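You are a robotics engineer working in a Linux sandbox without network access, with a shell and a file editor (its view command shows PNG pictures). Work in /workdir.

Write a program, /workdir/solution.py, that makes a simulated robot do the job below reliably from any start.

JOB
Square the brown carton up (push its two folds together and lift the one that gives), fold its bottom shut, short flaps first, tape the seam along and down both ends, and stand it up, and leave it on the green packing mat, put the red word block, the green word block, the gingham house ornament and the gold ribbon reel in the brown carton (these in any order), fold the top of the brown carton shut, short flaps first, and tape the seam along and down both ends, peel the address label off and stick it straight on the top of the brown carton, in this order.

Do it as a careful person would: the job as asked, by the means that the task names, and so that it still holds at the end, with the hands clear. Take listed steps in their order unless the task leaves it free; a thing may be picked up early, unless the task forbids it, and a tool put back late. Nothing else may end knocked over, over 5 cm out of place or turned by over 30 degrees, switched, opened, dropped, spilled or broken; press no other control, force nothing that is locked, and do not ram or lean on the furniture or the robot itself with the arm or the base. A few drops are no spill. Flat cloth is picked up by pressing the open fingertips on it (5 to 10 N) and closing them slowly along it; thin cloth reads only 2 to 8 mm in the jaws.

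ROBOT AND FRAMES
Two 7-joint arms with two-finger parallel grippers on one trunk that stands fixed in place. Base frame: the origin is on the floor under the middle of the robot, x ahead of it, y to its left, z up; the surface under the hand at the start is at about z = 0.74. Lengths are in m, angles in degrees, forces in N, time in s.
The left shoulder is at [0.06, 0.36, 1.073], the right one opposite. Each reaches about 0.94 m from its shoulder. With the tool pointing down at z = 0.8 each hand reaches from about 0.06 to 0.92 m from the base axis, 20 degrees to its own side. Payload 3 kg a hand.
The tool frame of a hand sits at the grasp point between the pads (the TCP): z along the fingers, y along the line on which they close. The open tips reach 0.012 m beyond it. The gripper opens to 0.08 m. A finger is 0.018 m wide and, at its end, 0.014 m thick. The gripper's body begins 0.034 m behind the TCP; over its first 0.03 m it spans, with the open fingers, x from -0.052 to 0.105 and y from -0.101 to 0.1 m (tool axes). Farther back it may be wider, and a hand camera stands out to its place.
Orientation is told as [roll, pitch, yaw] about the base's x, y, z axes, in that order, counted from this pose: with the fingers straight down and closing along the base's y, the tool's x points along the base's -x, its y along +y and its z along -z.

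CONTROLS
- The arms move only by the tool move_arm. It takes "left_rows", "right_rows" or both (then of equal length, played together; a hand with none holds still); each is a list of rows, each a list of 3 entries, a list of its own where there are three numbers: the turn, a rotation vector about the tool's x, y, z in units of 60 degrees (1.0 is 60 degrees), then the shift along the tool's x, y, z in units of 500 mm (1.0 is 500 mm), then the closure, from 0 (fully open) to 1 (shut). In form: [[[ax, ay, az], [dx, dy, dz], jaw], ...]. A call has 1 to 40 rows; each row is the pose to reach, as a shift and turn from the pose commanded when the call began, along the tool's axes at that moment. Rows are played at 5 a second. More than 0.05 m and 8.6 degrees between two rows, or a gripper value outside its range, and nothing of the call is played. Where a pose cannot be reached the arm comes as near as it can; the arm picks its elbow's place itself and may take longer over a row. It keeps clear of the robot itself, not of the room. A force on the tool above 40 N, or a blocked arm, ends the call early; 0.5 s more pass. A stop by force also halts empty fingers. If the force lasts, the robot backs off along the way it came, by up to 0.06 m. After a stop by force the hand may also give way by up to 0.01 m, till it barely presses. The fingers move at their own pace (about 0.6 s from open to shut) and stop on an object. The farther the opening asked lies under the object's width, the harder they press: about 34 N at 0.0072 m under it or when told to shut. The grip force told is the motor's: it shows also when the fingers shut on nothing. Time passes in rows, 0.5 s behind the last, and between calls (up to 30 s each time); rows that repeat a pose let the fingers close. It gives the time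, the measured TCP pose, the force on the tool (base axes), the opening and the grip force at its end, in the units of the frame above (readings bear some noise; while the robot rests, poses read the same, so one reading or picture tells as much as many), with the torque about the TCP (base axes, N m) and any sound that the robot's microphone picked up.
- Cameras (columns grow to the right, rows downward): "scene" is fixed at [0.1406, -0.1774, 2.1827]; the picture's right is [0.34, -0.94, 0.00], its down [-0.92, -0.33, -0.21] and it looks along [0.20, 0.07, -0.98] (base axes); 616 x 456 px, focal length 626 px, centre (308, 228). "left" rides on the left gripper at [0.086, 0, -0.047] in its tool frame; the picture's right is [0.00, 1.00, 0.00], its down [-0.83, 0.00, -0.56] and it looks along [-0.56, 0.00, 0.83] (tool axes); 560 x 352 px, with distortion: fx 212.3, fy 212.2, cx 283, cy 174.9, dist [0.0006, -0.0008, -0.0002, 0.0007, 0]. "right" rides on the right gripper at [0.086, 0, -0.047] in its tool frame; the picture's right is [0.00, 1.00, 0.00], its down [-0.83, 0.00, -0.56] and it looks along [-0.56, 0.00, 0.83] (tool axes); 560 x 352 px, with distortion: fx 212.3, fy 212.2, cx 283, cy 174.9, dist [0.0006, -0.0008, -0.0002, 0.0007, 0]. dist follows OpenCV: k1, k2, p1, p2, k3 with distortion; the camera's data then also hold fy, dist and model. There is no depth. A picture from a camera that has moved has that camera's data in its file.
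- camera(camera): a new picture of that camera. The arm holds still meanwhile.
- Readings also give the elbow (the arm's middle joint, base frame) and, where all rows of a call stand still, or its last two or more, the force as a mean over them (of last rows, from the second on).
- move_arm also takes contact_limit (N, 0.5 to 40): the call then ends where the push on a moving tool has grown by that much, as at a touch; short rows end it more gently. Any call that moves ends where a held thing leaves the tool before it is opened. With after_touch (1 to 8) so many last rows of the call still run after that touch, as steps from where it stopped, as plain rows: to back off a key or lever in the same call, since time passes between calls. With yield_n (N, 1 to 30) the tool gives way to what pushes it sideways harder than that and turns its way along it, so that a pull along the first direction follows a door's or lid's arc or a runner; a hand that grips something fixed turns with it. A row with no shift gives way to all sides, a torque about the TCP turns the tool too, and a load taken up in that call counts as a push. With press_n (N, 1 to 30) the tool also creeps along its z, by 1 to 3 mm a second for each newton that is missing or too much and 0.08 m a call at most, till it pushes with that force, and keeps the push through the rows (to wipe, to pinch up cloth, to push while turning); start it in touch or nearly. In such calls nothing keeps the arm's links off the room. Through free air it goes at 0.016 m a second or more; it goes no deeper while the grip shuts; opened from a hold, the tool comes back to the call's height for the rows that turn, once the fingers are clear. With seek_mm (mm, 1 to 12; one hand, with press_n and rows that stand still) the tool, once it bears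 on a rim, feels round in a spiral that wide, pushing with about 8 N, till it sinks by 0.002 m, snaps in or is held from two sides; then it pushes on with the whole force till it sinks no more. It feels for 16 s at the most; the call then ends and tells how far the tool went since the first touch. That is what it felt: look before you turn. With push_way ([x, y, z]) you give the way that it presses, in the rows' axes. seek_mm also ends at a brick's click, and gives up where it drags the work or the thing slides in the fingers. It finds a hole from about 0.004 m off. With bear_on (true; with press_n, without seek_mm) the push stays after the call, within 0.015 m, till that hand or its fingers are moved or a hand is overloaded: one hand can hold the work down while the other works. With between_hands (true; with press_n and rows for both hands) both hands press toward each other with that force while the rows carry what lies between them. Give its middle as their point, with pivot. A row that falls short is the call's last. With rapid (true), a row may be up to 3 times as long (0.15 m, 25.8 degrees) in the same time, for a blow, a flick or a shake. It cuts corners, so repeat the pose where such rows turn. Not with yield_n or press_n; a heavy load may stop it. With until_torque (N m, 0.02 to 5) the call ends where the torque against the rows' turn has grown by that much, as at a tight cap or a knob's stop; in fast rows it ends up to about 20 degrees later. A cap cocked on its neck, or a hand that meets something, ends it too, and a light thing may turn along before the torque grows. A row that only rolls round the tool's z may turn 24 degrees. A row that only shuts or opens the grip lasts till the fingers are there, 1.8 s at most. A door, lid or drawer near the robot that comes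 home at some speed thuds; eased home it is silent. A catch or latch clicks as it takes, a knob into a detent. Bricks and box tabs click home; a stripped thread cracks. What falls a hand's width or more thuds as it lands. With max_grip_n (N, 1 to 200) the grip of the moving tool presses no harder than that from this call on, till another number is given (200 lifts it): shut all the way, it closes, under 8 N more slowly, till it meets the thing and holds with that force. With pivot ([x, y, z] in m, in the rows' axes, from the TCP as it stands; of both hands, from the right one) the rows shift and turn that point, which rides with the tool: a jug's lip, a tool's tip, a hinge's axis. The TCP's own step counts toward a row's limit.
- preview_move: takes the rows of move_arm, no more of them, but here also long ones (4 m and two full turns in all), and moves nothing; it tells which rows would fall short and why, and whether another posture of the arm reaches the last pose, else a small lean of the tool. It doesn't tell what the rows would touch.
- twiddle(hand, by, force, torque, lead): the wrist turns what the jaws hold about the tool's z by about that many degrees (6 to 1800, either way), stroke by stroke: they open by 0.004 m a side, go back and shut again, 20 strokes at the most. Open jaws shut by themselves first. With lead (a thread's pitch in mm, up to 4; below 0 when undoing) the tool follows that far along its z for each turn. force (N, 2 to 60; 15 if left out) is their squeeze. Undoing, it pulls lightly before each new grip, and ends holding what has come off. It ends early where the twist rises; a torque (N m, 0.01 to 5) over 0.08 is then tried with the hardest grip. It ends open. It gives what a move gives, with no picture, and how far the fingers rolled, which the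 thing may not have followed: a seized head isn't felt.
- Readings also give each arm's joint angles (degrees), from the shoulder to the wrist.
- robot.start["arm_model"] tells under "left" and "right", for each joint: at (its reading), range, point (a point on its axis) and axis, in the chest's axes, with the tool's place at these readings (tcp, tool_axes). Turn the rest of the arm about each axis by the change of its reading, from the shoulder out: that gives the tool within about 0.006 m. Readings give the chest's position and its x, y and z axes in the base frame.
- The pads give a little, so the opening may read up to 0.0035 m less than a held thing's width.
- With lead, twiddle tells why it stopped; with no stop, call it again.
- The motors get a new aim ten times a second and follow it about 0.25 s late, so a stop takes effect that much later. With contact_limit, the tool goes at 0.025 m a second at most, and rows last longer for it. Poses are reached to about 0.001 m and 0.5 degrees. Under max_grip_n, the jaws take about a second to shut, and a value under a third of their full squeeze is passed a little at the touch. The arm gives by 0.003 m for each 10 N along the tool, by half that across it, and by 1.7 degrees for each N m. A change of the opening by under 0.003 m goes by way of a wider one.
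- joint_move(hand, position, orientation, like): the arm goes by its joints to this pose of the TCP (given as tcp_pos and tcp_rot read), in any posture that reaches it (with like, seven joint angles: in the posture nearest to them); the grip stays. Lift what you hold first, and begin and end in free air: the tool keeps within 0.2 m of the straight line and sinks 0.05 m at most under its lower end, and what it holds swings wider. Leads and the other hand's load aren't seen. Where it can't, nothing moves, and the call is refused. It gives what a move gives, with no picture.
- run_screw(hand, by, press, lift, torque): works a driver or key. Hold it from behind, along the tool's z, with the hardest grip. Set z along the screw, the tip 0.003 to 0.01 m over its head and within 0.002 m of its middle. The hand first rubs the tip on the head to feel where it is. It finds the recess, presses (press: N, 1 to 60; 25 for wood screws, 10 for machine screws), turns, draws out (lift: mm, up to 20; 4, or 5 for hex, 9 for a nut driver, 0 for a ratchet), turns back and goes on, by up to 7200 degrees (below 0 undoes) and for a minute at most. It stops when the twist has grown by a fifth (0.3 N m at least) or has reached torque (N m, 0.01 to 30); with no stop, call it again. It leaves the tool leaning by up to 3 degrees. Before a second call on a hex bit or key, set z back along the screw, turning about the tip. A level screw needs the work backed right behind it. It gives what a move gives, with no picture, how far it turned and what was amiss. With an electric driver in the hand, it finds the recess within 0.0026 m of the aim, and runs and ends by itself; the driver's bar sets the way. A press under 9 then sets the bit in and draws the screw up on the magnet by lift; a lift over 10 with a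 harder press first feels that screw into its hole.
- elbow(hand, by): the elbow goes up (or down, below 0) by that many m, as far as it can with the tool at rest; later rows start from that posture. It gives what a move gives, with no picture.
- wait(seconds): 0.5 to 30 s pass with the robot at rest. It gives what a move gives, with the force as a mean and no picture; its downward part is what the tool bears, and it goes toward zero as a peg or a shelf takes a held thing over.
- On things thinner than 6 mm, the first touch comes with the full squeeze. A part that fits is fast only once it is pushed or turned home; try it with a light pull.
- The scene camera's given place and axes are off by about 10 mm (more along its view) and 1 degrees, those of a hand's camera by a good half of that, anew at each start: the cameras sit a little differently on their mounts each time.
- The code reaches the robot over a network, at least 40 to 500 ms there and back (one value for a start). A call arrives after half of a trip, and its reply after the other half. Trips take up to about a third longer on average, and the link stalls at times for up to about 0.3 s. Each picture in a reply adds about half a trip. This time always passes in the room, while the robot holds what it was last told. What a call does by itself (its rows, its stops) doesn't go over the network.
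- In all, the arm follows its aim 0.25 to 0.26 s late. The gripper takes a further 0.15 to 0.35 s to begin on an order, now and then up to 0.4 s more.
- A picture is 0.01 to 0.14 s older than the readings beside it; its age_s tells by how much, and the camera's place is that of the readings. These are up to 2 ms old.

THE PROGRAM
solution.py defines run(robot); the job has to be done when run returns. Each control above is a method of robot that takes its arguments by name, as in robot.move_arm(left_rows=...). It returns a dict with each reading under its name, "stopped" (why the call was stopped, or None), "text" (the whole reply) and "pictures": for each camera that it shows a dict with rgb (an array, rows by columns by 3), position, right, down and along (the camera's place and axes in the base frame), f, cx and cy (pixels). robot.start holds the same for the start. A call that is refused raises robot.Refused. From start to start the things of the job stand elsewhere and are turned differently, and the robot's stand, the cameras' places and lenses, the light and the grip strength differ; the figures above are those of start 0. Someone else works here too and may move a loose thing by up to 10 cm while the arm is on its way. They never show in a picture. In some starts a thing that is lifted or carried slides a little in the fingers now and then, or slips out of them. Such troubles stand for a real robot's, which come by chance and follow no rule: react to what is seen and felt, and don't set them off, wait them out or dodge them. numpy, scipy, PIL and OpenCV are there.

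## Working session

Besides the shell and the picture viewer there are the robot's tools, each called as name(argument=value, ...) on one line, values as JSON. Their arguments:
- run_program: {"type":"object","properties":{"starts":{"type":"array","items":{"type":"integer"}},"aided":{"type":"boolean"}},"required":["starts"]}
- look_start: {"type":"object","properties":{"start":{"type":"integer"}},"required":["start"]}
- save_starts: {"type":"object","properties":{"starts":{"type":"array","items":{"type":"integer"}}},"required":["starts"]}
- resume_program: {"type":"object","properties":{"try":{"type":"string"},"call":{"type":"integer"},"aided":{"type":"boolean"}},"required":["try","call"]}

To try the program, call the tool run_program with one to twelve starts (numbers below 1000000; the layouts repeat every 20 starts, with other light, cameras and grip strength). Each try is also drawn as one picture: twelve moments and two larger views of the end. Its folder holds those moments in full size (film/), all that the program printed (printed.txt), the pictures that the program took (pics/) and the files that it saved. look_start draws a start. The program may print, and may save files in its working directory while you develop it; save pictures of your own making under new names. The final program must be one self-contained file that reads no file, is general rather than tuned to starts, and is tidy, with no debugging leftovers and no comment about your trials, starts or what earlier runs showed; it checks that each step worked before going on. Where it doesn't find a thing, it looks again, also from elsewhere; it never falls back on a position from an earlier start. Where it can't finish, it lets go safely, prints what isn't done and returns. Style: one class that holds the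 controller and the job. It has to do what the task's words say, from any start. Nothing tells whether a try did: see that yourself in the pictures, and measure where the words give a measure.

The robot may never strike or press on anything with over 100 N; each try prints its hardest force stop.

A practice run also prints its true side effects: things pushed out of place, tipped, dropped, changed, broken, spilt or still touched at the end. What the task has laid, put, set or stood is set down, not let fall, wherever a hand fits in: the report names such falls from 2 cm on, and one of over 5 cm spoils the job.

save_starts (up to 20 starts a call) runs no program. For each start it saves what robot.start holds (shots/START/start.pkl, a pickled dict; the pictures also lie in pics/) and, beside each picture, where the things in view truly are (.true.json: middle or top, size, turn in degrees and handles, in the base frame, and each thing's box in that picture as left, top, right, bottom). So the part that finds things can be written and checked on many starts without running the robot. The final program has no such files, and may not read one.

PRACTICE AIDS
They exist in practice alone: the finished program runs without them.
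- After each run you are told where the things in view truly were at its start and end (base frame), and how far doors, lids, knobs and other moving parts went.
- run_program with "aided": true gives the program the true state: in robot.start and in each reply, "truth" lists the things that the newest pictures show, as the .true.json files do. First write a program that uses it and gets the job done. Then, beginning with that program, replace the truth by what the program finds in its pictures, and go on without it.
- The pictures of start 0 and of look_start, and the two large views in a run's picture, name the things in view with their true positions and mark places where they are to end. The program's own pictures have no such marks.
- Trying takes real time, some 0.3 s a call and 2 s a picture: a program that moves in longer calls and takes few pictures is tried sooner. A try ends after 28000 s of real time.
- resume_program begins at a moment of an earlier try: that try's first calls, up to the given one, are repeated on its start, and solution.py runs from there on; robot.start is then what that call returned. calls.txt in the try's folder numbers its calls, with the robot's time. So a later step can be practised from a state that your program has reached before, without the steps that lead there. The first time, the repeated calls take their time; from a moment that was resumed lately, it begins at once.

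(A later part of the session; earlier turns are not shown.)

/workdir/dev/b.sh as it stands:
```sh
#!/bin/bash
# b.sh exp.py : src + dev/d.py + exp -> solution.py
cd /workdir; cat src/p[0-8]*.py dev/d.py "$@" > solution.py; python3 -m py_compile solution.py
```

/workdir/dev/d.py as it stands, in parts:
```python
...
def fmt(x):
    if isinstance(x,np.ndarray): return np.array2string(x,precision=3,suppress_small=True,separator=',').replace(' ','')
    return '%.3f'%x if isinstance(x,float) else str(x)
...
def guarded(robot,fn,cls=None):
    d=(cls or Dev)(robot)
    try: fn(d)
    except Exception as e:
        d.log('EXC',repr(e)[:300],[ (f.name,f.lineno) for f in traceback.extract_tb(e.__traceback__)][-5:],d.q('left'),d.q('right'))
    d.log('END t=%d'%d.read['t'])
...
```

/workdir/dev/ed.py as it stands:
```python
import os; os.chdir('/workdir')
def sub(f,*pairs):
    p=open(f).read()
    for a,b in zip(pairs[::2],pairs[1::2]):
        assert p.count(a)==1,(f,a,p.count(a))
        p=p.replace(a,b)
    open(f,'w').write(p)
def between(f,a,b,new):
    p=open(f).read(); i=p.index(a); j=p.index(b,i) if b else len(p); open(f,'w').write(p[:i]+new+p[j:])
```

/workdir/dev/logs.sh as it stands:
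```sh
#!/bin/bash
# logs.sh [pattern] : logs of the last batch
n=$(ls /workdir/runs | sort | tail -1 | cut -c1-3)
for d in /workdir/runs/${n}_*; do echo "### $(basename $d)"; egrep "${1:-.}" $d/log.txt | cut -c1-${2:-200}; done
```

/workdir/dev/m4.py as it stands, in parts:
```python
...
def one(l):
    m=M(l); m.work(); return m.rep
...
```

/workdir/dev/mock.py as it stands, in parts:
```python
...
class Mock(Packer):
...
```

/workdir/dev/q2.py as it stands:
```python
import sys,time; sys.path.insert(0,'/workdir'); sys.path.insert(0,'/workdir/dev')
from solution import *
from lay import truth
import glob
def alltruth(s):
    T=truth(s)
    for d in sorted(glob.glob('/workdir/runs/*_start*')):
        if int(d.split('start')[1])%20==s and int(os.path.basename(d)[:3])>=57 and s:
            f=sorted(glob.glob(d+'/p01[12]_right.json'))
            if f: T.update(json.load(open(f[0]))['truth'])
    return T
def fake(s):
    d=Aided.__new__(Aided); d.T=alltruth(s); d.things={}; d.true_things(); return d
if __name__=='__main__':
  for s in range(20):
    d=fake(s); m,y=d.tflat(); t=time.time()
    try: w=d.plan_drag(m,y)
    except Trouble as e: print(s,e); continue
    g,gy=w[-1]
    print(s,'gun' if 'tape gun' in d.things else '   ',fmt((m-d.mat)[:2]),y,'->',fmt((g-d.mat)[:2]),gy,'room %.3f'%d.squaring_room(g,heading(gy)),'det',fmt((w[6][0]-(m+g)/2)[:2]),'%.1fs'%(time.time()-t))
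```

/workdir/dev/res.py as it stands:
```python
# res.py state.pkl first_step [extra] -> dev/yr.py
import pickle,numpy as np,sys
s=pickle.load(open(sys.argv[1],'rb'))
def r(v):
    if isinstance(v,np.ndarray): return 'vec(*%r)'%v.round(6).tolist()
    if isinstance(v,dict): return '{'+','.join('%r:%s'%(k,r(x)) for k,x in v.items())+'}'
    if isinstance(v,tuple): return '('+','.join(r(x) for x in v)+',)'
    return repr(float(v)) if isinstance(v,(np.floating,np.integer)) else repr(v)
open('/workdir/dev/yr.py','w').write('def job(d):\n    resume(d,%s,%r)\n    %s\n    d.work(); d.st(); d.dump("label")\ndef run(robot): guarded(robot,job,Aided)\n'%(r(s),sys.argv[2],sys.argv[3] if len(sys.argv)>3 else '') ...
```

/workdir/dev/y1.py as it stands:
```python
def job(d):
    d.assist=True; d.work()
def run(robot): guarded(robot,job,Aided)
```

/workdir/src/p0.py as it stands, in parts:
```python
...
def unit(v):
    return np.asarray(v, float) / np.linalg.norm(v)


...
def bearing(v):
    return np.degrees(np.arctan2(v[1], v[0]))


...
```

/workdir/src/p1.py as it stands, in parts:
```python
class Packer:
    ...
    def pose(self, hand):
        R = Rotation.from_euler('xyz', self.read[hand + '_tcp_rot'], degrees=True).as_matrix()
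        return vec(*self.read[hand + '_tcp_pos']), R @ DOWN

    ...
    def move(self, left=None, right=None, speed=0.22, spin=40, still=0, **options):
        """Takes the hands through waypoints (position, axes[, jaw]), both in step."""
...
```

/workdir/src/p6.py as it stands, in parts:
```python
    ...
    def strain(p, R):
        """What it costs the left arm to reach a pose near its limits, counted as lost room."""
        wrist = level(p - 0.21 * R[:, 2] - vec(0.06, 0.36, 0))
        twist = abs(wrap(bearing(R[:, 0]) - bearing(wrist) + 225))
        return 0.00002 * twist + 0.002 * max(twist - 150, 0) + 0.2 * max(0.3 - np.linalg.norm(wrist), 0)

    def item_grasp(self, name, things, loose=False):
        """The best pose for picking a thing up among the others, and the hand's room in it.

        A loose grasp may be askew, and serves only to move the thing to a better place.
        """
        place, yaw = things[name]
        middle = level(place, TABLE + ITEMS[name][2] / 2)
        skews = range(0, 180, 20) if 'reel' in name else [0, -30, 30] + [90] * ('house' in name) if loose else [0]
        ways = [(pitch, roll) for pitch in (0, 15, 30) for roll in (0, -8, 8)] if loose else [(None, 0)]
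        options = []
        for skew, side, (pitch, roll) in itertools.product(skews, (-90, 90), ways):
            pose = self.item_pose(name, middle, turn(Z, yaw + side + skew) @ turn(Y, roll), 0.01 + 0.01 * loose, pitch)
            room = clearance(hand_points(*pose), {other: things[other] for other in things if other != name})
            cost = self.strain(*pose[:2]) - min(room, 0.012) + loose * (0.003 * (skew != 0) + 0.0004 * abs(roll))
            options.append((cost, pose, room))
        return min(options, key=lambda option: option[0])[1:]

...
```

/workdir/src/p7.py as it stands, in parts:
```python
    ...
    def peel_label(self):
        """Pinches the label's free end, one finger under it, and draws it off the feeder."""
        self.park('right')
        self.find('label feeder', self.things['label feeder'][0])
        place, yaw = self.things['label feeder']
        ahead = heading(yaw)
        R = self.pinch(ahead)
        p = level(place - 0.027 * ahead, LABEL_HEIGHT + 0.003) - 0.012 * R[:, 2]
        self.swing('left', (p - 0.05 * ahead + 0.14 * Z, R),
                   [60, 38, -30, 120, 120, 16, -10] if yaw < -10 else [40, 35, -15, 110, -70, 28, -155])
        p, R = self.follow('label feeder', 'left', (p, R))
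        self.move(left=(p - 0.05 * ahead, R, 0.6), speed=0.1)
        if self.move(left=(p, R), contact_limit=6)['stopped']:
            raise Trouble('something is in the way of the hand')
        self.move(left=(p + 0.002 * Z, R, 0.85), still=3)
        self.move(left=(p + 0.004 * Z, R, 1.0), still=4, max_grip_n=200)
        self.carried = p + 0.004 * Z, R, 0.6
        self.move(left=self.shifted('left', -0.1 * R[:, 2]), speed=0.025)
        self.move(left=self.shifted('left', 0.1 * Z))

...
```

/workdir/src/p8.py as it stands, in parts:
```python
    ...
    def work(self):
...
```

resume_program(try="062_start47", call=634, aided=true)

```text
start 47: the program ran to its end; ended at 1323 s after 15 calls; force stops 0; side effects: order label is still touched; picture: runs/068_start47/film.png
truly, at the start (base frame, m): brown carton middle [0.38, -0.091, 0.742], turned -86.0 degrees; green packing mat top [0.466, -0.085, 0.74], turned -90.0 degrees; red word block middle [0.359, 0.167, 0.758], turned 104.0 degrees; brown carton inside top [0.335, -0.094, 0.818], turned -86.0 degrees; green word block middle [0.338, 0.36, 0.758], turned 61.0 degrees; gingham house ornament middle [0.483, 0.135, 0.751], turned 5.0 degrees; gold ribbon reel middle [0.427, 0.279, 0.754], turned 76.0 degrees; address label middle [0.578, 0.225, 0.815], turned -94.0 degrees; label feeder middle [0.616, 0.223, 0.777], turned -94.0 degrees; brown carton back top flap middle [0.48, -0.234, 0.751], turned to 0.0 degrees (shut 90.0, open 0.0); carton leaflet middle [0.822, -0.058, 0.873], turned -92.0 degrees; brown carton front top flap middle [0.468, -0.084, 0.742], turned to 0.0 degrees (shut 90.0, open 0.0); brown carton left top flap middle [0.462, -0.05, 0.748], turned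 to 0.0 degrees (shut 90.0, open 0.0); brown carton back wall middle [0.391, -0.24, 0.751], turned to 178.0 degrees (shut 90.0, open 0.0); brown carton left wall middle [0.377, -0.056, 0.748], turned to 2.0 degrees (shut 90.0, open 0.0); red tape gun middle [0.479, -0.423, 0.769], turned -2.0 degrees
truly, at the end (base frame, m): brown carton middle [0.578, -0.125, 0.792], turned -89.0 degrees; address label middle [0.508, 0.23, 0.878], turned -94.0 degrees; label feeder middle [0.615, 0.223, 0.777], turned -94.0 degrees; brown carton left wall middle [0.5, -0.013, 0.792], turned to 90.5 degrees (shut 90.0, open 0.0); brown carton left top flap middle [0.5, -0.051, 0.838], turned to 92.0 degrees (shut 90.0, open 0.0); red tape gun middle [0.473, -0.424, 0.769], turned -1.0 degrees; brown carton right top flap middle [0.502, -0.199, 0.838], turned to 91.7 degrees (shut 90.0, open 0.0); brown carton right wall middle [0.502, -0.237, 0.792], turned to 90.5 degrees (shut 90.0, open 0.0); brown carton back top flap middle [0.463, -0.125, 0.843], turned to 90.4 degrees (shut 90.0, open 0.0); brown carton front top flap middle [0.54, -0.125, 0.843], turned to 90.4 degrees (shut 90.0, open 0.0); brown carton back wall middle [0.424, -0.125, 0.792], turned to 89.5 degrees (shut 90.0, open 0.0); carton leaflet middle [0.822, -0.058, 0.873], turned -92.0 degrees; red t-shirt middle [0.427, -0.762, 0.762], its own corners (two of the hem, then the upper outer ends) [[0.483, -0.717, 0.756], [0.48, -0.749, 0.741], [0.423, -0.734, 0.741], [0.48, -0.866, 0.741]], the middle of its top edge [0.392, -0.778, 0.744], 23% lying open
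truly, parts that move: brown carton back top flap turns from 90 (shut) to 0 (open) degrees: 0 at the start, 0 to 90.4 on the way, 90.4 at the end; brown carton front top flap turns from 90 (shut) to 0 (open) degrees: 0 at the start, 0 to 90.4 on the way, 90.4 at the end; brown carton left top flap turns from 90 (shut) to 0 (open) degrees: 0 at the start, 0 to 92 on the way, 92 at the end; brown carton back wall turns from 90 (shut) to 0 (open) degrees: 178 at the start, 89.5 to 178 on the way, 89.5 at the end; brown carton left wall turns from 90 (shut) to 0 (open) degrees: 2 at the start, 2 to 90.5 on the way, 90.5 at the end; brown carton right top flap turns from 90 (shut) to 0 (open) degrees: 91.7 at the start, 91.7 to 91.7 on the way, 91.7 at the end; brown carton right wall turns from 90 (shut) to 0 (open) degrees: 90.5 at the start, 90.5 to 90.5 on the way, 90.5 at the end
```

```bash
cd /workdir; dev/logs.sh . 260
```

```text
### 068_start47
#3   feeder True 1.40 [0.577,0.226] -3 err [-1.,1.,0.]
#4 over [-0.4,0.,-0.3] w 0.080 off [0.5,0.2,-0.] [-0.1,-0.,-0.] [0.578, 0.225, 0.815] 0 [0.814, 0.816] [0.616, 0.223, 0.777] [33,-11,-26,154,-86,6,-185]
#5   feeder True 1.46 [0.578,0.227] -3 err [0.,2.,0.]
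#6 before [-0.1,0.,0.1] w 0.032 off [0.2,-0.7,-1.5] [0.1,-0.1,-0.1] [0.578, 0.225, 0.815] 0 [0.814, 0.816] [0.616, 0.223, 0.777] [27,15,-12,140,-155,10,-103]
#7 at [0.6,-0.3,-1.1] w 0.032 off [-0.7,-0.9,-1.3] [-0.,-0.1,-0.1] [0.578, 0.225, 0.815] 0 [0.814, 0.816] [0.616, 0.223, 0.777] [21,21,-8,130,-152,6,-109]
#8 jaw 0.85 [-4.1,1.,2.6] w 0.012 off [-2.4,-0.6,-0.1] [-0.1,-0.,-0.] [0.579, 0.225, 0.822] 0 [0.815, 0.828] [0.616, 0.223, 0.777] [21,20,-8,131,-152,6,-109]
#9 jaw 0.9 [-0.5,0.,0.8] w 0.008 off [-0.3,-0.5,-0.5] [-0.2,0.1,0.] [0.58, 0.225, 0.824] 0 [0.815, 0.833] [0.616, 0.223, 0.777] [21,20,-9,130,-152,6,-109]
#10 jaw 0.95 [0.5,0.8,4.3] w 0.004 off [-0.3,-0.8,1.] [0.1,0.,0.2] [0.573, 0.226, 0.835] 42 [0.815, 0.855] [0.615, 0.223, 0.777] [21,20,-9,131,-151,6,-110]
#11 jaw 1.0 [2.9,-1.8,9.1] w 0.000 off [1.3,-0.6,3.] [0.7,0.,0.1] [0.569, 0.226, 0.84] 56 [0.815, 0.864] [0.615, 0.223, 0.777] [21,20,-8,131,-152,6,-109]
#12 pull [0.,0.1,0.1] w 0.000 off [-0.3,0.9,0.7] [0.1,0.,0.2] [0.573, 0.227, 0.831] 12 [0.815, 0.846] [0.615, 0.223, 0.777] [22,18,-10,132,-150,5,-111]
#13 pull [0.8,-0.5,-0.7] w 0.000 off [0.2,-0.4,0.8] [0.1,-0.,0.1] [0.565, 0.226, 0.836] 25 [0.815, 0.856] [0.615, 0.223, 0.777] [24,16,-12,134,-148,5,-113]
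#14 pull [-0.3,-0.2,-0.4] w 0.000 off [0.1,0.2,-0.5] [0.1,0.,0.2] [0.557, 0.228, 0.84] 32 [0.815, 0.865] [0.615, 0.223, 0.777] [25,14,-13,136,-147,4,-115]
#15 pull [0.6,0.1,0.] w 0.000 off [0.,-0.6,-1.1] [0.1,0.,0.2] [0.508, 0.23, 0.878] 60 [0.84, 0.917] [0.615, 0.223, 0.777] [32,0,-24,147,-124,3,-143]
#15 (array([ 1.,  3., 40.]), 60)
#15 END t=1323
```

```bash
cd /workdir; python3 dev/res.py runs/062_start47/state_634_put_on_mat.pkl "stick" "peel(d,steps=((0,0.004,0.72),(0.002,0.014,0.8),(0.005,0.024,0.86),(0.005,0.025,1.0))); return"; cat dev/lab.py >> dev/yr.py; dev/b.sh dev/yr.py
```

```text
(no output)
```

resume_program(try="062_start47", call=634, aided=true)

```text
start 47: the program ran to its end; ended at 1322 s after 15 calls; force stops 0; side effects: order label is still touched; picture: runs/069_start47/film.png
truly, at the start (base frame, m): brown carton middle [0.38, -0.091, 0.742], turned -86.0 degrees; green packing mat top [0.466, -0.085, 0.74], turned -90.0 degrees; red word block middle [0.359, 0.167, 0.758], turned 104.0 degrees; brown carton inside top [0.335, -0.094, 0.818], turned -86.0 degrees; green word block middle [0.338, 0.36, 0.758], turned 61.0 degrees; gingham house ornament middle [0.483, 0.135, 0.751], turned 5.0 degrees; gold ribbon reel middle [0.427, 0.279, 0.754], turned 76.0 degrees; address label middle [0.578, 0.225, 0.815], turned -94.0 degrees; label feeder middle [0.616, 0.223, 0.777], turned -94.0 degrees; brown carton back top flap middle [0.48, -0.234, 0.751], turned to 0.0 degrees (shut 90.0, open 0.0); carton leaflet middle [0.822, -0.058, 0.873], turned -92.0 degrees; brown carton front top flap middle [0.468, -0.084, 0.742], turned to 0.0 degrees (shut 90.0, open 0.0); brown carton left top flap middle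 [0.462, -0.05, 0.748], turned to 0.0 degrees (shut 90.0, open 0.0); brown carton back wall middle [0.391, -0.24, 0.751], turned to 178.0 degrees (shut 90.0, open 0.0); brown carton left wall middle [0.377, -0.056, 0.748], turned to 2.0 degrees (shut 90.0, open 0.0); red tape gun middle [0.479, -0.423, 0.769], turned -2.0 degrees
truly, at the end (base frame, m): brown carton middle [0.578, -0.125, 0.792], turned -89.0 degrees; address label middle [0.521, 0.229, 0.888], turned -94.0 degrees; label feeder middle [0.616, 0.223, 0.777], turned -94.0 degrees; brown carton left wall middle [0.5, -0.013, 0.792], turned to 90.5 degrees (shut 90.0, open 0.0); brown carton left top flap middle [0.5, -0.051, 0.838], turned to 92.0 degrees (shut 90.0, open 0.0); red tape gun middle [0.473, -0.424, 0.769], turned -1.0 degrees; brown carton right top flap middle [0.502, -0.199, 0.838], turned to 91.7 degrees (shut 90.0, open 0.0); brown carton right wall middle [0.502, -0.237, 0.792], turned to 90.5 degrees (shut 90.0, open 0.0); brown carton back top flap middle [0.463, -0.125, 0.843], turned to 90.4 degrees (shut 90.0, open 0.0); brown carton front top flap middle [0.54, -0.125, 0.843], turned to 90.4 degrees (shut 90.0, open 0.0); brown carton back wall middle [0.424, -0.125, 0.792], turned to 89.5 degrees (shut 90.0, open 0.0); carton leaflet middle [0.822, -0.058, 0.873], turned -92.0 degrees; red t-shirt middle [0.427, -0.762, 0.762], its own corners (two of the hem, then the upper outer ends) [[0.483, -0.717, 0.756], [0.48, -0.749, 0.741], [0.423, -0.734, 0.741], [0.48, -0.866, 0.741]], the middle of its top edge [0.392, -0.778, 0.744], 23% lying open
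truly, parts that move: brown carton back top flap turns from 90 (shut) to 0 (open) degrees: 0 at the start, 0 to 90.4 on the way, 90.4 at the end; brown carton front top flap turns from 90 (shut) to 0 (open) degrees: 0 at the start, 0 to 90.4 on the way, 90.4 at the end; brown carton left top flap turns from 90 (shut) to 0 (open) degrees: 0 at the start, 0 to 92 on the way, 92 at the end; brown carton back wall turns from 90 (shut) to 0 (open) degrees: 178 at the start, 89.5 to 178 on the way, 89.5 at the end; brown carton left wall turns from 90 (shut) to 0 (open) degrees: 2 at the start, 2 to 90.5 on the way, 90.5 at the end; brown carton right top flap turns from 90 (shut) to 0 (open) degrees: 91.7 at the start, 91.7 to 91.7 on the way, 91.7 at the end; brown carton right wall turns from 90 (shut) to 0 (open) degrees: 90.5 at the start, 90.5 to 90.5 on the way, 90.5 at the end
```

```bash
cd /workdir; dev/logs.sh . 260
```

```text
### 069_start47
#3   feeder True 1.41 [0.577,0.226] -3 err [-1.,1.,0.]
#4 over [-0.7,-0.1,-0.4] w 0.080 off [0.1,0.,-0.3] [-0.1,-0.,-0.] [0.578, 0.225, 0.815] 0 [0.814, 0.816] [0.616, 0.223, 0.777] [32,-11,-25,154,-86,6,-184]
#5   feeder True 1.45 [0.577,0.227] -3 err [-1.,2.,0.]
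#6 before [-0.1,-0.2,0.3] w 0.032 off [0.1,-0.9,-1.] [0.1,-0.1,-0.1] [0.578, 0.225, 0.815] 0 [0.814, 0.816] [0.616, 0.223, 0.777] [26,15,-11,140,-155,10,-104]
#7 at [0.4,-0.3,-1.1] w 0.032 off [-0.1,-1.2,-1.2] [-0.,-0.1,-0.1] [0.578, 0.225, 0.815] 0 [0.814, 0.816] [0.616, 0.223, 0.777] [22,21,-9,130,-152,6,-108]
#8 jaw 0.72 [0.4,0.3,0.6] w 0.022 off [-0.7,-0.5,-0.5] [-0.,-0.1,-0.2] [0.578, 0.225, 0.82] 0 [0.815, 0.825] [0.616, 0.223, 0.777] [22,20,-10,131,-152,6,-108]
#9 jaw 0.8 [-1.,0.4,0.5] w 0.016 off [-0.6,-0.9,-0.3] [-0.,-0.1,-0.2] [0.581, 0.225, 0.825] 0 [0.815, 0.836] [0.616, 0.223, 0.777] [24,19,-12,130,-150,4,-110]
#10 jaw 0.86 [-0.6,0.2,0.1] w 0.011 off [-0.7,-0.6,-0.3] [-0.,-0.1,-0.2] [0.585, 0.225, 0.829] 0 [0.815, 0.842] [0.616, 0.223, 0.777] [25,18,-14,130,-148,3,-112]
#11 jaw 1.0 [0.5,0.1,-0.3] w 0.000 off [-0.3,0.4,-0.4] [-0.,-0.1,-0.1] [0.592, 0.225, 0.83] 9 [0.815, 0.845] [0.616, 0.223, 0.777] [25,18,-13,130,-148,3,-112]
#12 pull [0.,0.2,0.7] w 0.000 off [0.2,0.4,-0.1] [-0.,-0.1,-0.2] [0.584, 0.225, 0.835] 24 [0.815, 0.855] [0.616, 0.223, 0.777] [27,16,-16,132,-146,2,-114]
#13 pull [0.5,-0.5,0.7] w 0.000 off [-0.1,0.1,0.3] [-0.,-0.1,-0.1] [0.575, 0.226, 0.84] 33 [0.815, 0.866] [0.616, 0.223, 0.777] [29,14,-18,134,-144,2,-117]
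#14 pull [-0.1,-0.2,-0.1] w 0.000 off [0.1,-0.5,0.2] [-0.,-0.1,-0.2] [0.566, 0.226, 0.845] 41 [0.815, 0.875] [0.616, 0.223, 0.777] [32,12,-22,136,-141,1,-121]
#15 pull [-0.7,0.6,-0.1] w 0.000 off [0.5,0.,-0.9] [-0.,-0.1,-0.2] [0.521, 0.229, 0.888] 59 [0.85, 0.926] [0.616, 0.223, 0.777] [40,-4,-33,150,-108,4,-160]
#15 (array([ 2.,  2., 54.]), 59)
#15 END t=1322
```

```bash
cd /workdir; python3 dev/res.py runs/062_start47/state_634_put_on_mat.pkl "stick" "peel(d,steps=((0,0.005,0.75),(0.002,0.011,0.87),(0.002,0.012,1.0))); return"; cat dev/lab.py >> dev/yr.py; dev/b.sh dev/yr.py
```

```text
(no output)
```

resume_program(try="062_start47", call=634, aided=true)

```text
start 47: the program ran to its end; ended at 1321 s after 14 calls; force stops 0; side effects: order label is still touched; picture: runs/070_start47/film.png
truly, at the start (base frame, m): brown carton middle [0.38, -0.091, 0.742], turned -86.0 degrees; green packing mat top [0.466, -0.085, 0.74], turned -90.0 degrees; red word block middle [0.359, 0.167, 0.758], turned 104.0 degrees; brown carton inside top [0.335, -0.094, 0.818], turned -86.0 degrees; green word block middle [0.338, 0.36, 0.758], turned 61.0 degrees; gingham house ornament middle [0.483, 0.135, 0.751], turned 5.0 degrees; gold ribbon reel middle [0.427, 0.279, 0.754], turned 76.0 degrees; address label middle [0.578, 0.225, 0.815], turned -94.0 degrees; label feeder middle [0.616, 0.223, 0.777], turned -94.0 degrees; brown carton back top flap middle [0.48, -0.234, 0.751], turned to 0.0 degrees (shut 90.0, open 0.0); carton leaflet middle [0.822, -0.058, 0.873], turned -92.0 degrees; brown carton front top flap middle [0.468, -0.084, 0.742], turned to 0.0 degrees (shut 90.0, open 0.0); brown carton left top flap middle [0.462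, -0.05, 0.748], turned to 0.0 degrees (shut 90.0, open 0.0); brown carton back wall middle [0.391, -0.24, 0.751], turned to 178.0 degrees (shut 90.0, open 0.0); brown carton left wall middle [0.377, -0.056, 0.748], turned to 2.0 degrees (shut 90.0, open 0.0); red tape gun middle [0.479, -0.423, 0.769], turned -2.0 degrees
truly, at the end (base frame, m): brown carton middle [0.578, -0.125, 0.792], turned -89.0 degrees; address label middle [0.512, 0.23, 0.884], turned -94.0 degrees; label feeder middle [0.616, 0.223, 0.777], turned -94.0 degrees; brown carton left wall middle [0.5, -0.013, 0.792], turned to 90.5 degrees (shut 90.0, open 0.0); brown carton left top flap middle [0.5, -0.051, 0.838], turned to 92.0 degrees (shut 90.0, open 0.0); red tape gun middle [0.473, -0.424, 0.769], turned -1.0 degrees; brown carton right top flap middle [0.502, -0.199, 0.838], turned to 91.7 degrees (shut 90.0, open 0.0); brown carton right wall middle [0.502, -0.237, 0.792], turned to 90.5 degrees (shut 90.0, open 0.0); brown carton back top flap middle [0.463, -0.125, 0.843], turned to 90.4 degrees (shut 90.0, open 0.0); brown carton front top flap middle [0.54, -0.125, 0.843], turned to 90.4 degrees (shut 90.0, open 0.0); brown carton back wall middle [0.424, -0.125, 0.792], turned to 89.5 degrees (shut 90.0, open 0.0); carton leaflet middle [0.822, -0.058, 0.873], turned -92.0 degrees; red t-shirt middle [0.427, -0.762, 0.762], its own corners (two of the hem, then the upper outer ends) [[0.483, -0.717, 0.756], [0.48, -0.749, 0.741], [0.423, -0.734, 0.741], [0.48, -0.866, 0.741]], the middle of its top edge [0.392, -0.778, 0.744], 23% lying open
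truly, parts that move: brown carton back top flap turns from 90 (shut) to 0 (open) degrees: 0 at the start, 0 to 90.4 on the way, 90.4 at the end; brown carton front top flap turns from 90 (shut) to 0 (open) degrees: 0 at the start, 0 to 90.4 on the way, 90.4 at the end; brown carton left top flap turns from 90 (shut) to 0 (open) degrees: 0 at the start, 0 to 92 on the way, 92 at the end; brown carton back wall turns from 90 (shut) to 0 (open) degrees: 178 at the start, 89.5 to 178 on the way, 89.5 at the end; brown carton left wall turns from 90 (shut) to 0 (open) degrees: 2 at the start, 2 to 90.5 on the way, 90.5 at the end; brown carton right top flap turns from 90 (shut) to 0 (open) degrees: 91.7 at the start, 91.7 to 91.7 on the way, 91.7 at the end; brown carton right wall turns from 90 (shut) to 0 (open) degrees: 90.5 at the start, 90.5 to 90.5 on the way, 90.5 at the end
```

```bash
cd /workdir; dev/logs.sh . 260
```

```text
### 070_start47
#3   feeder True 1.40 [0.577,0.226] -3 err [-1.,1.,0.]
#4 over [-0.5,0.,-0.3] w 0.080 off [0.4,0.,-0.1] [0.2,0.1,-0.1] [0.578, 0.225, 0.815] 0 [0.814, 0.816] [0.616, 0.223, 0.777] [31,-11,-25,154,-87,5,-183]
#5   feeder True 1.46 [0.577,0.227] -3 err [-1.,2.,0.]
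#6 before [-0.1,-0.1,0.2] w 0.032 off [0.6,-0.9,-1.] [-0.1,-0.2,-0.1] [0.578, 0.225, 0.815] 0 [0.814, 0.816] [0.616, 0.223, 0.777] [26,15,-11,140,-154,10,-104]
#7 at [0.6,0.1,-1.2] w 0.032 off [-0.6,-0.4,-1.1] [-0.2,-0.2,-0.1] [0.578, 0.225, 0.815] 0 [0.814, 0.816] [0.616, 0.223, 0.777] [20,21,-8,131,-150,6,-110]
#8 jaw 0.75 [-0.1,0.8,0.8] w 0.020 off [-0.5,-0.6,-0.7] [-0.2,-0.2,-0.] [0.579, 0.225, 0.821] 0 [0.815, 0.827] [0.616, 0.223, 0.777] [21,20,-8,131,-150,6,-111]
#9 jaw 0.87 [-1.,0.4,0.5] w 0.010 off [-1.1,-0.5,-0.8] [-0.2,-0.2,-0.] [0.581, 0.225, 0.826] 0 [0.815, 0.836] [0.616, 0.223, 0.777] [21,19,-10,131,-149,5,-112]
#10 jaw 1.0 [1.2,-0.8,1.6] w 0.000 off [-0.5,-0.4,-0.] [-0.1,-0.2,-0.] [0.583, 0.225, 0.828] 0 [0.815, 0.841] [0.616, 0.223, 0.777] [22,19,-10,131,-149,5,-112]
#11 pull [0.,0.,1.] w 0.000 off [0.3,-0.2,0.] [-0.2,-0.2,-0.] [0.576, 0.226, 0.833] 20 [0.815, 0.851] [0.616, 0.223, 0.777] [23,17,-11,132,-147,4,-114]
#12 pull [-0.1,-0.5,-0.6] w 0.000 off [0.4,0.5,0.7] [-0.2,-0.2,-0.] [0.568, 0.227, 0.838] 29 [0.815, 0.861] [0.616, 0.223, 0.777] [25,15,-13,134,-145,3,-116]
#13 pull [0.5,-0.2,0.4] w 0.000 off [1.,0.3,0.3] [-0.2,-0.2,-0.1] [0.56, 0.228, 0.843] 36 [0.815, 0.871] [0.616, 0.223, 0.777] [26,13,-16,136,-143,3,-119]
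#14 pull [0.3,0.,0.1] w 0.000 off [0.2,-0.4,0.2] [-0.2,-0.2,-0.] [0.512, 0.23, 0.884] 60 [0.845, 0.923] [0.616, 0.223, 0.777] [33,-2,-26,148,-116,3,-151]
#14 (array([ 2.,  2., 45.]), 60)
#14 END t=1320
```

```bash
cd /workdir; PYTHONPATH=dev python3 - <<'E'
from ed import *
sub('src/p7.py',"""        self.move(left=(p + 0.002 * Z, R, 0.85), still=3)
        self.move(left=(p + 0.004 * Z, R, 1.0), still=4, max_grip_n=200)
        self.carried = p + 0.004 * Z, R, 0.6
""","""        self.move(left=(p + 0.005 * Z, R, 0.75), still=3)
        p = p + 0.011 * Z + 0.002 * ahead
        self.move(left=(p, R, 0.87), still=3)
        self.move(left=(p + 0.001 * Z, R, 1.0), still=4, max_grip_n=200)
        self.carried = p, R, 0.6
""")
E
dev/b.sh dev/y1.py; cd dev; cat > m9.py <<'E'
import sys; sys.argv=sys.argv[:1]+sys.argv[1:]
src=open('m4.py').read().split('def one(l)')[0]; exec(src)
class N(M):
    def lift(s,name,pose):
        super().lift(name,pose); print(name,fmt(pose[0]),'camera',int(bearing(pose[1][:,0])),'z',fmt(pose[1][:,2]),s.qs['left'].round(),'strain %.4f'%s.strain(*pose[:2]),fmt(s.centre))
    def swing(s,h,pose,like=None):
        super().swing(h,pose,like)
        if h=='left' and s.skip: print('   swing',s.qs[h].round())
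N(int(sys.argv[1])).work()
E
OMP_NUM_THREADS=1 python3 m9.py 15 | cut -c1-200 | grep -B3 "house\|ornam"
```

```text
   swing [ 30.  -4.   7. 130.  36.  44.  -2.]
   swing [ 22.   8.   2. 119.   8.  71.  21.]
   swing [  60.  -12.  -32.  158.    6.    2. -199.]
gingham house ornament [0.477,0.131,0.761] camera -40 z [0.383,-0.321,-0.866] [  72.  -14.  -49.  158.  -20.    3. -180.] strain 0.0030 [0.516,-0.135,0.792]
   swing [ 46. -21.  -5. 157. -42.  52. -61.]
   swing [ 22.  -8.   2. 139.   8.  67.  19.]
   swing [ 38. -23.  -4. 158. -25.  46. -78.]
gingham house ornament [0.386,0.175,0.761] camera 50 z [0.177,0.211,-0.961] [ 31. -23.   3. 158. -21.  45. -80.] strain 0.0009 [0.516,-0.135,0.792]
```

```bash
cd /workdir; PYTHONPATH=dev python3 - <<'E'
from ed import *
sub('src/p6.py',"""        return 0.00002 * twist + 0.002 * max(twist - 150, 0) + 0.2 * max(0.3 - np.linalg.norm(wrist), 0)
""","""        return (0.00002 * twist + 0.002 * max(twist - 150, 0) + 0.2 * max(0.3 - np.linalg.norm(wrist), 0)
                + 0.03 * max(R[:, 2] @ unit(wrist) - 0.3, 0))
""")
E
dev/b.sh dev/y1.py; cd dev; OMP_NUM_THREADS=1 python3 m9.py 15 | cut -c1-200 | grep "house\|ornam"; OMP_NUM_THREADS=1 timeout 500 python3 m4.py 2>&1 | cut -c1-250 | grep -v "job is done" | grep "^pack\|Stop\|Try"
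```

```text
gingham house ornament [0.477,0.131,0.761] camera -130 z [0.,0.,-1.] [ 33.  -5.  -4. 139.  -0.  46.  79.] strain 0.0025 [0.516,-0.135,0.792]
gingham house ornament [0.386,0.145,0.761] camera 95 z [-0.024,0.275,-0.961] [ 39. -13.  -1. 147. -14.  58. -39.] strain 0.0000 [0.516,-0.135,0.792]
packred  joint 17:8 2:12 11:15 l[37, -23, 5, 166, -38, 14, -120][0.351,0.079,0.978][('pack', 1259), ('lift', 1212)] | clr 11:12l:block 5:15l:ornament 19:15l:feeder | arm 11:340 | hand 11:113
packgre  joint 5:2 7:6 6:9 l[-1, -25, 5, 172, 37, 45, 46][0.329,0.295,0.901][('pack', 1259), ('lift', 1203)] | clr 19:18l:ornament 13:20l:feeder 12:22l:reel | arm 11:205 | hand 11:120
packgin  joint 15:15 18:22 19:27 l[30, -24, -3, 159, -2, 45, 33][0.386,0.195,0.978][('set_down', 1227), ('rise', 390)] | clr 18:-1l:feeder 13:7l:feeder 7:8l:feeder | arm 11:237 | hand 11:102
packgol  joint 14:4 13:7 5:10 l[11, -9, 9, 170, -11, 25, -39][0.346,0.261,0.847][('pack', 1259), ('lift', 1212)] | clr 11:9l:feeder 4:11l:feeder 15:17l:feeder | arm 11:247 | hand 12:105
```

```bash
cd /workdir/dev; OMP_NUM_THREADS=1 python3 m9.py 18 | cut -c1-200 | grep -v swing; python3 - <<'E'
from mock import *
m=Mock(18); print({k:(v[0].round(3),round(v[1])) for k,v in m.things.items()},m.mat)
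E
```

```text
red word block [0.362,0.052,0.775] camera 41 z [0.349,0.314,-0.883] [ 59.  -9.  -4. 145. -36.  54. -59.] strain 0.0007 [0.516,-0.205,0.792]
green word block [0.36,0.195,0.775] camera 52 z [0.25,0.321,-0.914] [ 38. -28.  -0. 162. -32.  50. -68.] strain 0.0008 [0.516,-0.205,0.792]
gingham house ornament [0.453,0.059,0.761] camera 66 z [0.105,0.236,-0.966] [ 45.   1.  -4. 132. -18.  53. -61.] strain 0.0005 [0.516,-0.205,0.792]
gingham house ornament [0.356,0.065,0.761] camera 96 z [-0.029,0.274,-0.961] [ 50.  -8.  -1. 140. -11.  61. -29.] strain 0.0002 [0.516,-0.205,0.792]
gold ribbon reel [0.452,0.193,0.767] camera 111 z [-0.05,0.13,-0.99] [ 25. -10.  -0. 144.  -7.  52. -39.] strain 0.0000 [0.516,-0.205,0.792]
The job is done.
{'red word block': (array([0.357, 0.047, 0.   ]), 42), 'green word block': (array([0.356, 0.189, 0.   ]), -128), 'gingham house ornament': (array([0.453, 0.059, 0.   ]), 96), 'gold ribbon reel': (array([0.452, 0.193, 0.   ]), -109), 'label feeder': (array([0.545, 0.09 , 0.   ]), 11), 'tape gun': (array([ 0.431, -0.505,  0.   ]), -10)} [ 0.466 -0.185  0.   ]
```

```bash
cd /workdir; PYTHONPATH=dev python3 - <<'E'
from ed import *
sub('src/p6.py',"""            cost = self.strain(*pose[:2]) - min(room, 0.012) + loose * (0.003 * (skew != 0) + 0.0004 * abs(roll))
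""","""            cost = (self.strain(*pose[:2]) - min(room, 0.012) + 2 * max(0.006 - room, 0)
                    + loose * (0.003 * (skew != 0) + 0.0004 * abs(roll)))
""")
E
dev/b.sh dev/y1.py; cd dev; OMP_NUM_THREADS=1 python3 m9.py 18 | cut -c1-200 | grep "house\|ornam"; OMP_NUM_THREADS=1 timeout 500 python3 m4.py 2>&1 | cut -c1-250 | grep -v "job is done" | grep "^pack\|Stop\|Try"; cat > /workdir/dev/y6.py <<'E'
def job(d): d.work()
def run(robot): guarded(robot,job,Aided)
E
cd ..; dev/b.sh dev/y6.py
```

```text
gingham house ornament [0.453,0.06,0.761] camera 10 z [0.51,-0.068,-0.858] [ 41.  -7.  -5. 149. -56.  17. -86.] strain 0.0048 [0.516,-0.205,0.792]
gingham house ornament [0.356,0.065,0.761] camera 141 z [-0.214,0.173,-0.961] [ 44.  -6.   0. 138.   2.  64.   4.] strain 0.0010 [0.516,-0.205,0.792]
packred  joint 17:8 2:12 11:15 l[37, -23, 5, 166, -38, 14, -120][0.351,0.079,0.978][('pack', 1260), ('lift', 1213)] | clr 11:12l:block 5:15l:ornament 19:15l:feeder | arm 11:340 | hand 11:113
packgre  joint 5:2 7:6 6:9 l[-1, -25, 5, 172, 37, 45, 46][0.329,0.295,0.901][('pack', 1260), ('lift', 1204)] | clr 19:18l:ornament 13:20l:feeder 12:22l:reel | arm 11:205 | hand 11:120
packgin  joint 12:8 15:15 18:18 l[100, 49, -91, 130, 72, 59, 111][0.588,0.204,0.978][('pack', 1260), ('lift', 1213)] | clr 13:7l:feeder 7:8l:feeder 10:8l:reel | arm 11:237 | hand 11:102
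packgol  joint 14:4 13:7 5:10 l[11, -9, 9, 170, -11, 25, -39][0.346,0.261,0.847][('pack', 1260), ('lift', 1213)] | clr 11:9l:feeder 4:11l:feeder 15:17l:feeder | arm 11:247 | hand 12:105
```

run_program(starts=[130,131,138,121], aided=true)

```text
start 130: the program ran to its end; ended at 1526 s after 689 calls; force stops 0; side effects: none; picture: runs/071_start130/film.png
truly, at the start (base frame, m): brown carton middle [0.549, -0.182, 0.742], turned 6.0 degrees; green packing mat top [0.566, -0.185, 0.74], turned -90.0 degrees; red word block middle [0.475, 0.095, 0.758], turned 58.0 degrees; brown carton inside top [0.554, -0.226, 0.818], turned 6.0 degrees; green word block middle [0.484, 0.217, 0.758], turned 165.0 degrees; gingham house ornament middle [0.595, 0.064, 0.751], turned 74.0 degrees; gold ribbon reel middle [0.602, 0.153, 0.754], turned 19.0 degrees; address label middle [0.726, 0.142, 0.815], turned -93.0 degrees; brown carton left bottom flap middle [0.524, -0.27, 0.748], turned to 0.0 degrees (shut 90.0, open 0.0); brown carton front bottom flap middle [0.559, -0.27, 0.742], turned to 0.0 degrees (shut 90.0, open 0.0); brown carton back bottom flap middle [0.708, -0.254, 0.751], turned to 0.0 degrees (shut 90.0, open 0.0); brown carton left wall middle [0.515, -0.185, 0.748], turned to 2.0 degrees (shut 90.0, open 0.0); red tape gun middle [0.586, -0.529, 0.769], turned 17.0 degrees; label feeder middle [0.764, 0.141, 0.777], turned -93.0 degrees; brown carton back wall middle [0.698, -0.165, 0.751], turned to 178.0 degrees (shut 90.0, open 0.0); brown carton left top flap middle [0.505, -0.101, 0.748], turned to 0.0 degrees (shut 90.0, open 0.0)
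truly, at the end (base frame, m): brown carton middle [0.607, -0.152, 0.792], turned -93.0 degrees; address label middle [0.496, -0.153, 0.845], turned 177.0 degrees; red tape gun middle [0.585, -0.526, 0.769], turned 17.0 degrees; brown carton left top flap middle [0.533, -0.075, 0.838], turned to 91.6 degrees (shut 90.0, open 0.0); brown carton left wall middle [0.535, -0.037, 0.792], turned to 90.1 degrees (shut 90.0, open 0.0); brown carton right top flap middle [0.527, -0.222, 0.837], turned to 93.5 degrees (shut 90.0, open 0.0); brown carton right wall middle [0.525, -0.26, 0.792], turned to 90.1 degrees (shut 90.0, open 0.0); label feeder middle [0.764, 0.141, 0.777], turned -92.0 degrees
truly, parts that move: brown carton left bottom flap turns from 90 (shut) to 0 (open) degrees: 0 at the start, 0 to 156.9 on the way, 89.7 at the end; brown carton front bottom flap turns from 90 (shut) to 0 (open) degrees: 0 at the start, -84.3 to 90.5 on the way, 90 at the end; brown carton back bottom flap turns from 90 (shut) to 0 (open) degrees: 0 at the start, -85.2 to 90.5 on the way, 90 at the end; brown carton left wall turns from 90 (shut) to 0 (open) degrees: 2 at the start, 2 to 135 on the way, 90.1 at the end; brown carton back wall turns from 90 (shut) to 0 (open) degrees: 178 at the start, 45 to 178 on the way, 89.9 at the end; brown carton left top flap turns from 90 (shut) to 0 (open) degrees: 0 at the start, -85 to 151.4 on the way, 91.6 at the end; brown carton front top flap turns from 90 (shut) to 0 (open) degrees: 0 at the start, -84.7 to 90.5 on the way, 90.4 at the end; brown carton back top flap turns from 90 (shut) to 0 (open) degrees: 0 at the start, -84 to 90.6 on the way, 90.3 at the end
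The job is done.

start 131: the program ran to its end; ended at 1567 s after 704 calls; force stops 1, the hardest at 40 N; side effects: none; picture: runs/071_start131/film.png
truly, at the start (base frame, m): green packing mat top [0.566, -0.185, 0.74], turned -90.0 degrees; red word block middle [0.44, 0.097, 0.758], turned 170.0 degrees; brown carton inside top [0.642, -0.091, 0.818], turned -147.0 degrees; green word block middle [0.432, 0.179, 0.758], turned -26.0 degrees; gingham house ornament middle [0.454, -0.003, 0.751], turned 96.0 degrees; gold ribbon reel middle [0.646, 0.231, 0.754], turned -152.0 degrees; address label middle [0.684, 0.115, 0.815], turned -90.0 degrees; brown carton back top flap middle [0.588, -0.284, 0.751], turned to 0.0 degrees (shut 90.0, open 0.0); brown carton back wall middle [0.54, -0.209, 0.751], turned to 178.0 degrees (shut 90.0, open 0.0); label feeder middle [0.722, 0.115, 0.777], turned -90.0 degrees; brown carton front top flap middle [0.714, -0.203, 0.742], turned to 0.0 degrees (shut 90.0, open 0.0); brown carton back bottom flap middle [0.492, -0.134, 0.751], turned to 0.0 degrees (shut 90.0, open 0.0); brown carton left top flap middle [0.741, -0.181, 0.748], turned to 0.0 degrees (shut 90.0, open 0.0); brown carton left wall middle [0.695, -0.109, 0.748], turned to 2.0 degrees (shut 90.0, open 0.0); brown carton right bottom flap middle [0.464, -0.157, 0.744], turned to -0.0 degrees (shut 90.0, open 0.0); red tape gun middle [0.585, -0.488, 0.769], turned 6.0 degrees
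truly, at the end (base frame, m): brown carton middle [0.61, -0.16, 0.792], turned -90.0 degrees; address label middle [0.498, -0.162, 0.845], turned 180.0 degrees; red tape gun middle [0.584, -0.486, 0.769], turned 7.0 degrees; brown carton right top flap middle [0.533, -0.233, 0.838], turned to 91.5 degrees (shut 90.0, open 0.0); brown carton right wall middle [0.533, -0.271, 0.792], turned to 90.1 degrees (shut 90.0, open 0.0); brown carton left top flap middle [0.533, -0.086, 0.837], turned to 92.8 degrees (shut 90.0, open 0.0); brown carton left wall middle [0.533, -0.048, 0.792], turned to 90.1 degrees (shut 90.0, open 0.0); label feeder middle [0.721, 0.115, 0.777], turned -90.0 degrees
truly, parts that move: brown carton back top flap turns from 90 (shut) to 0 (open) degrees: 0 at the start, -85 to 90.5 on the way, 90.3 at the end; brown carton back wall turns from 90 (shut) to 0 (open) degrees: 178 at the start, 45 to 178 on the way, 89.9 at the end; brown carton front top flap turns from 90 (shut) to 0 (open) degrees: 0 at the start, -85.3 to 90.5 on the way, 90.4 at the end; brown carton back bottom flap turns from 90 (shut) to 0 (open) degrees: 0 at the start, -85.7 to 90.5 on the way, 89.9 at the end; brown carton left top flap turns from 90 (shut) to 0 (open) degrees: 0 at the start, -86 to 156.7 on the way, 92.8 at the end; brown carton left wall turns from 90 (shut) to 0 (open) degrees: 2 at the start, 2 to 135 on the way, 90.1 at the end; brown carton right bottom flap turns from 90 (shut) to 0 (open) degrees: -0 at the start, -0.1 to 153.7 on the way, 89.8 at the end; brown carton front bottom flap turns from 90 (shut) to 0 (open) degrees: 0 at the start, -84.4 to 90.5 on the way, 90 at the end
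Trying again, because a move was stopped: stopped in row 1 (left hand): the force on the tool passed its limit at 40 N (the readings are from after the stop); the commanded pose is now the measured one.
The job is done.

start 138: the program ran to its end; ended at 1030 s after 529 calls; force stops 0; side effects: none; picture: runs/071_start138/film.png
truly, at the start (base frame, m): brown carton middle [0.515, -0.143, 0.742], turned -71.0 degrees; green packing mat top [0.466, -0.185, 0.74], turned -90.0 degrees; red word block middle [0.357, 0.047, 0.758], turned 42.0 degrees; brown carton inside top [0.472, -0.157, 0.818], turned -71.0 degrees; green word block middle [0.356, 0.189, 0.758], turned -128.0 degrees; gingham house ornament middle [0.453, 0.059, 0.751], turned 6.0 degrees; gold ribbon reel middle [0.452, 0.193, 0.754], turned -109.0 degrees; address label middle [0.545, 0.09, 0.815], turned -79.0 degrees; label feeder middle [0.582, 0.098, 0.777], turned -79.0 degrees; brown carton back wall middle [0.563, -0.285, 0.751], turned to 178.0 degrees (shut 90.0, open 0.0); brown carton back bottom flap middle [0.478, -0.313, 0.751], turned to 0.0 degrees (shut 90.0, open 0.0); brown carton back top flap middle [0.647, -0.256, 0.751], turned to 0.0 degrees (shut 90.0, open 0.0); red tape gun middle [0.526, -0.504, 0.769], turned -10.0 degrees; brown carton front bottom flap middle [0.43, -0.171, 0.742], turned to 0.0 degrees (shut 90.0, open 0.0); brown carton left wall middle [0.503, -0.109, 0.748], turned to 2.0 degrees (shut 90.0, open 0.0); brown carton left bottom flap middle [0.423, -0.136, 0.748], turned to 0.0 degrees (shut 90.0, open 0.0)
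truly, at the end (base frame, m): brown carton middle [0.601, -0.199, 0.792], turned -85.0 degrees; red word block middle [0.529, -0.248, 0.765], turned -174.0 degrees; brown carton inside top [0.525, -0.205, 0.748], turned -85.0 degrees; green word block middle [0.523, -0.182, 0.764], turned -162.0 degrees; gingham house ornament middle [0.453, 0.059, 0.751], turned 6.0 degrees; gold ribbon reel middle [0.452, 0.193, 0.754], turned -109.0 degrees; address label middle [0.545, 0.09, 0.815], turned -79.0 degrees; brown carton left top flap middle [0.513, -0.066, 0.865], turned to -47.6 degrees (shut 90.0, open 0.0); label feeder middle [0.582, 0.098, 0.777], turned -79.0 degrees; brown carton left wall middle [0.516, -0.094, 0.792], turned to 89.3 degrees (shut 90.0, open 0.0); brown carton left bottom flap middle [0.519, -0.132, 0.746], turned to 89.9 degrees (shut 90.0, open 0.0); brown carton back top flap middle [0.421, -0.215, 0.87], turned to -45.5 degrees (shut 90.0, open 0.0); brown carton right top flap middle [0.536, -0.345, 0.865], turned to -47.8 degrees (shut 90.0, open 0.0); red tape gun middle [0.524, -0.504, 0.769], turned -10.0 degrees; brown carton front top flap middle [0.629, -0.197, 0.869], turned to -46.5 degrees (shut 90.0, open 0.0); brown carton back wall middle [0.448, -0.213, 0.792], turned to 90.7 degrees (shut 90.0, open 0.0)
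truly, parts that move: brown carton back wall turns from 90 (shut) to 0 (open) degrees: 178 at the start, 45 to 178 on the way, 90.7 at the end; brown carton back bottom flap turns from 90 (shut) to 0 (open) degrees: 0 at the start, -85.3 to 90.4 on the way, 90 at the end; brown carton back top flap turns from 90 (shut) to 0 (open) degrees: 0 at the start, -82.7 to 1.7 on the way, -45.5 at the end; brown carton front bottom flap turns from 90 (shut) to 0 (open) degrees: 0 at the start, -83.6 to 90.4 on the way, 90.2 at the end; brown carton left wall turns from 90 (shut) to 0 (open) degrees: 2 at the start, 2 to 135 on the way, 89.3 at the end; brown carton left bottom flap turns from 90 (shut) to 0 (open) degrees: 0 at the start, 0 to 154.9 on the way, 89.9 at the end; brown carton left top flap turns from 90 (shut) to 0 (open) degrees: 0 at the start, -86 to 1 on the way, -47.6 at the end; brown carton front top flap turns from 90 (shut) to 0 (open) degrees: 0 at the start, -84.2 to 1.9 on the way, -46.5 at the end
Trying again, because something is in the way of the hand.
Trying again, because something is in the way of the hand.
Trying again, because something is in the way of the hand.
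Trying again, because something is in the way of the hand.
Stopped, because something is in the way of the hand. Not done: put the gingham house ornament in, put the gold ribbon reel in, fold its top shut, tape its top, leave it on the mat, stick the label on, press the label down.

start 121: the program ran to its end; ended at 1030 s after 518 calls; force stops 0; side effects: none; picture: runs/071_start121/film.png
truly, at the start (base frame, m): green packing mat top [0.466, -0.185, 0.74], turned -90.0 degrees; red word block middle [0.34, 0.088, 0.758], turned -98.0 degrees; brown carton inside top [0.354, -0.174, 0.818], turned -73.0 degrees; green word block middle [0.342, 0.201, 0.758], turned 87.0 degrees; gingham house ornament middle [0.513, 0.034, 0.751], turned -8.0 degrees; gold ribbon reel middle [0.44, 0.174, 0.754], turned -46.0 degrees; address label middle [0.633, 0.122, 0.815], turned -73.0 degrees; brown carton back top flap middle [0.526, -0.278, 0.751], turned to 0.0 degrees (shut 90.0, open 0.0); brown carton back wall middle [0.441, -0.304, 0.751], turned to 178.0 degrees (shut 90.0, open 0.0); brown carton front top flap middle [0.482, -0.135, 0.742], turned to 0.0 degrees (shut 90.0, open 0.0); brown carton left top flap middle [0.468, -0.102, 0.748], turned to 0.0 degrees (shut 90.0, open 0.0); brown carton left wall middle [0.386, -0.127, 0.748], turned to 2.0 degrees (shut 90.0, open 0.0); label feeder middle [0.669, 0.133, 0.777], turned -73.0 degrees; brown carton back bottom flap middle [0.356, -0.33, 0.751], turned to 0.0 degrees (shut 90.0, open 0.0); brown carton front bottom flap middle [0.312, -0.187, 0.742], turned to 0.0 degrees (shut 90.0, open 0.0); brown carton left bottom flap middle [0.305, -0.152, 0.748], turned to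 0.0 degrees (shut 90.0, open 0.0)
truly, at the end (base frame, m): brown carton middle [0.352, -0.158, 0.866], turned -156.0 degrees; red word block middle [0.34, 0.088, 0.758], turned -98.0 degrees; green word block middle [0.342, 0.201, 0.758], turned 87.0 degrees; gingham house ornament middle [0.514, 0.036, 0.751], turned -5.0 degrees; gold ribbon reel middle [0.44, 0.174, 0.754], turned -46.0 degrees; address label middle [0.633, 0.122, 0.815], turned -73.0 degrees; red tape gun middle [0.493, -0.484, 0.769], turned -3.0 degrees; brown carton back bottom flap middle [0.396, -0.273, 0.94], turned to 53.3 degrees (shut 90.0, open 0.0); brown carton back wall middle [0.409, -0.301, 0.866], turned to 92.6 degrees (shut 90.0, open 0.0); brown carton right bottom flap middle [0.314, -0.261, 0.912], turned to 91.7 degrees (shut 90.0, open 0.0); brown carton back top flap middle [0.409, -0.301, 0.778], turned to 0.3 degrees (shut 90.0, open 0.0); brown carton left bottom flap middle [0.447, -0.198, 0.912], turned to 91.1 degrees (shut 90.0, open 0.0); label feeder middle [0.669, 0.133, 0.777], turned -73.0 degrees; brown carton front bottom flap middle [0.365, -0.186, 0.94], turned to 53.3 degrees (shut 90.0, open 0.0); brown carton left wall middle [0.483, -0.184, 0.866], turned to 87.4 degrees (shut 90.0, open 0.0); red t-shirt middle [0.426, -0.863, 0.762], its own corners (two of the hem, then the upper outer ends) [[0.482, -0.817, 0.756], [0.479, -0.849, 0.741], [0.423, -0.834, 0.741], [0.48, -0.966, 0.741]], the middle of its top edge [0.392, -0.879, 0.744], 23% lying open
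truly, parts that move: brown carton back top flap turns from 90 (shut) to 0 (open) degrees: 0 at the start, 0 to 1.7 on the way, 0.3 at the end; brown carton back wall turns from 90 (shut) to 0 (open) degrees: 178 at the start, 45 to 178 on the way, 92.6 at the end; brown carton front top flap turns from 90 (shut) to 0 (open) degrees: 0 at the start, 0 to 1.4 on the way, 1.4 at the end; brown carton left top flap turns from 90 (shut) to 0 (open) degrees: 0 at the start, 0 to 0.1 on the way, 0 at the end; brown carton left wall turns from 90 (shut) to 0 (open) degrees: 2 at the start, 2 to 135 on the way, 87.4 at the end; brown carton back bottom flap turns from 90 (shut) to 0 (open) degrees: 0 at the start, -86.3 to 90.4 on the way, 53.3 at the end; brown carton front bottom flap turns from 90 (shut) to 0 (open) degrees: 0 at the start, -84.5 to 90.4 on the way, 53.3 at the end; brown carton left bottom flap turns from 90 (shut) to 0 (open) degrees: 0 at the start, 0 to 154.4 on the way, 91.1 at the end
Trying again, because the right arm finds no way.
Trying again, because the right arm finds no way.
Trying again, because the right arm finds no way.
Trying again, because the tape roller does not find the carton.
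Trying again, because the tape roller does not find the carton.
Trying again, because the tape roller does not find the carton.
Trying again, because the tape roller does not find the carton.
Stopped, because the right arm finds no way. Not done: tape its bottom, stand it up, open its top, put the red word block in, put the green word block in, put the gingham house ornament in, put the gold ribbon reel in, fold its top shut, tape its top, leave it on the mat, stick the label on, press the label down.
```

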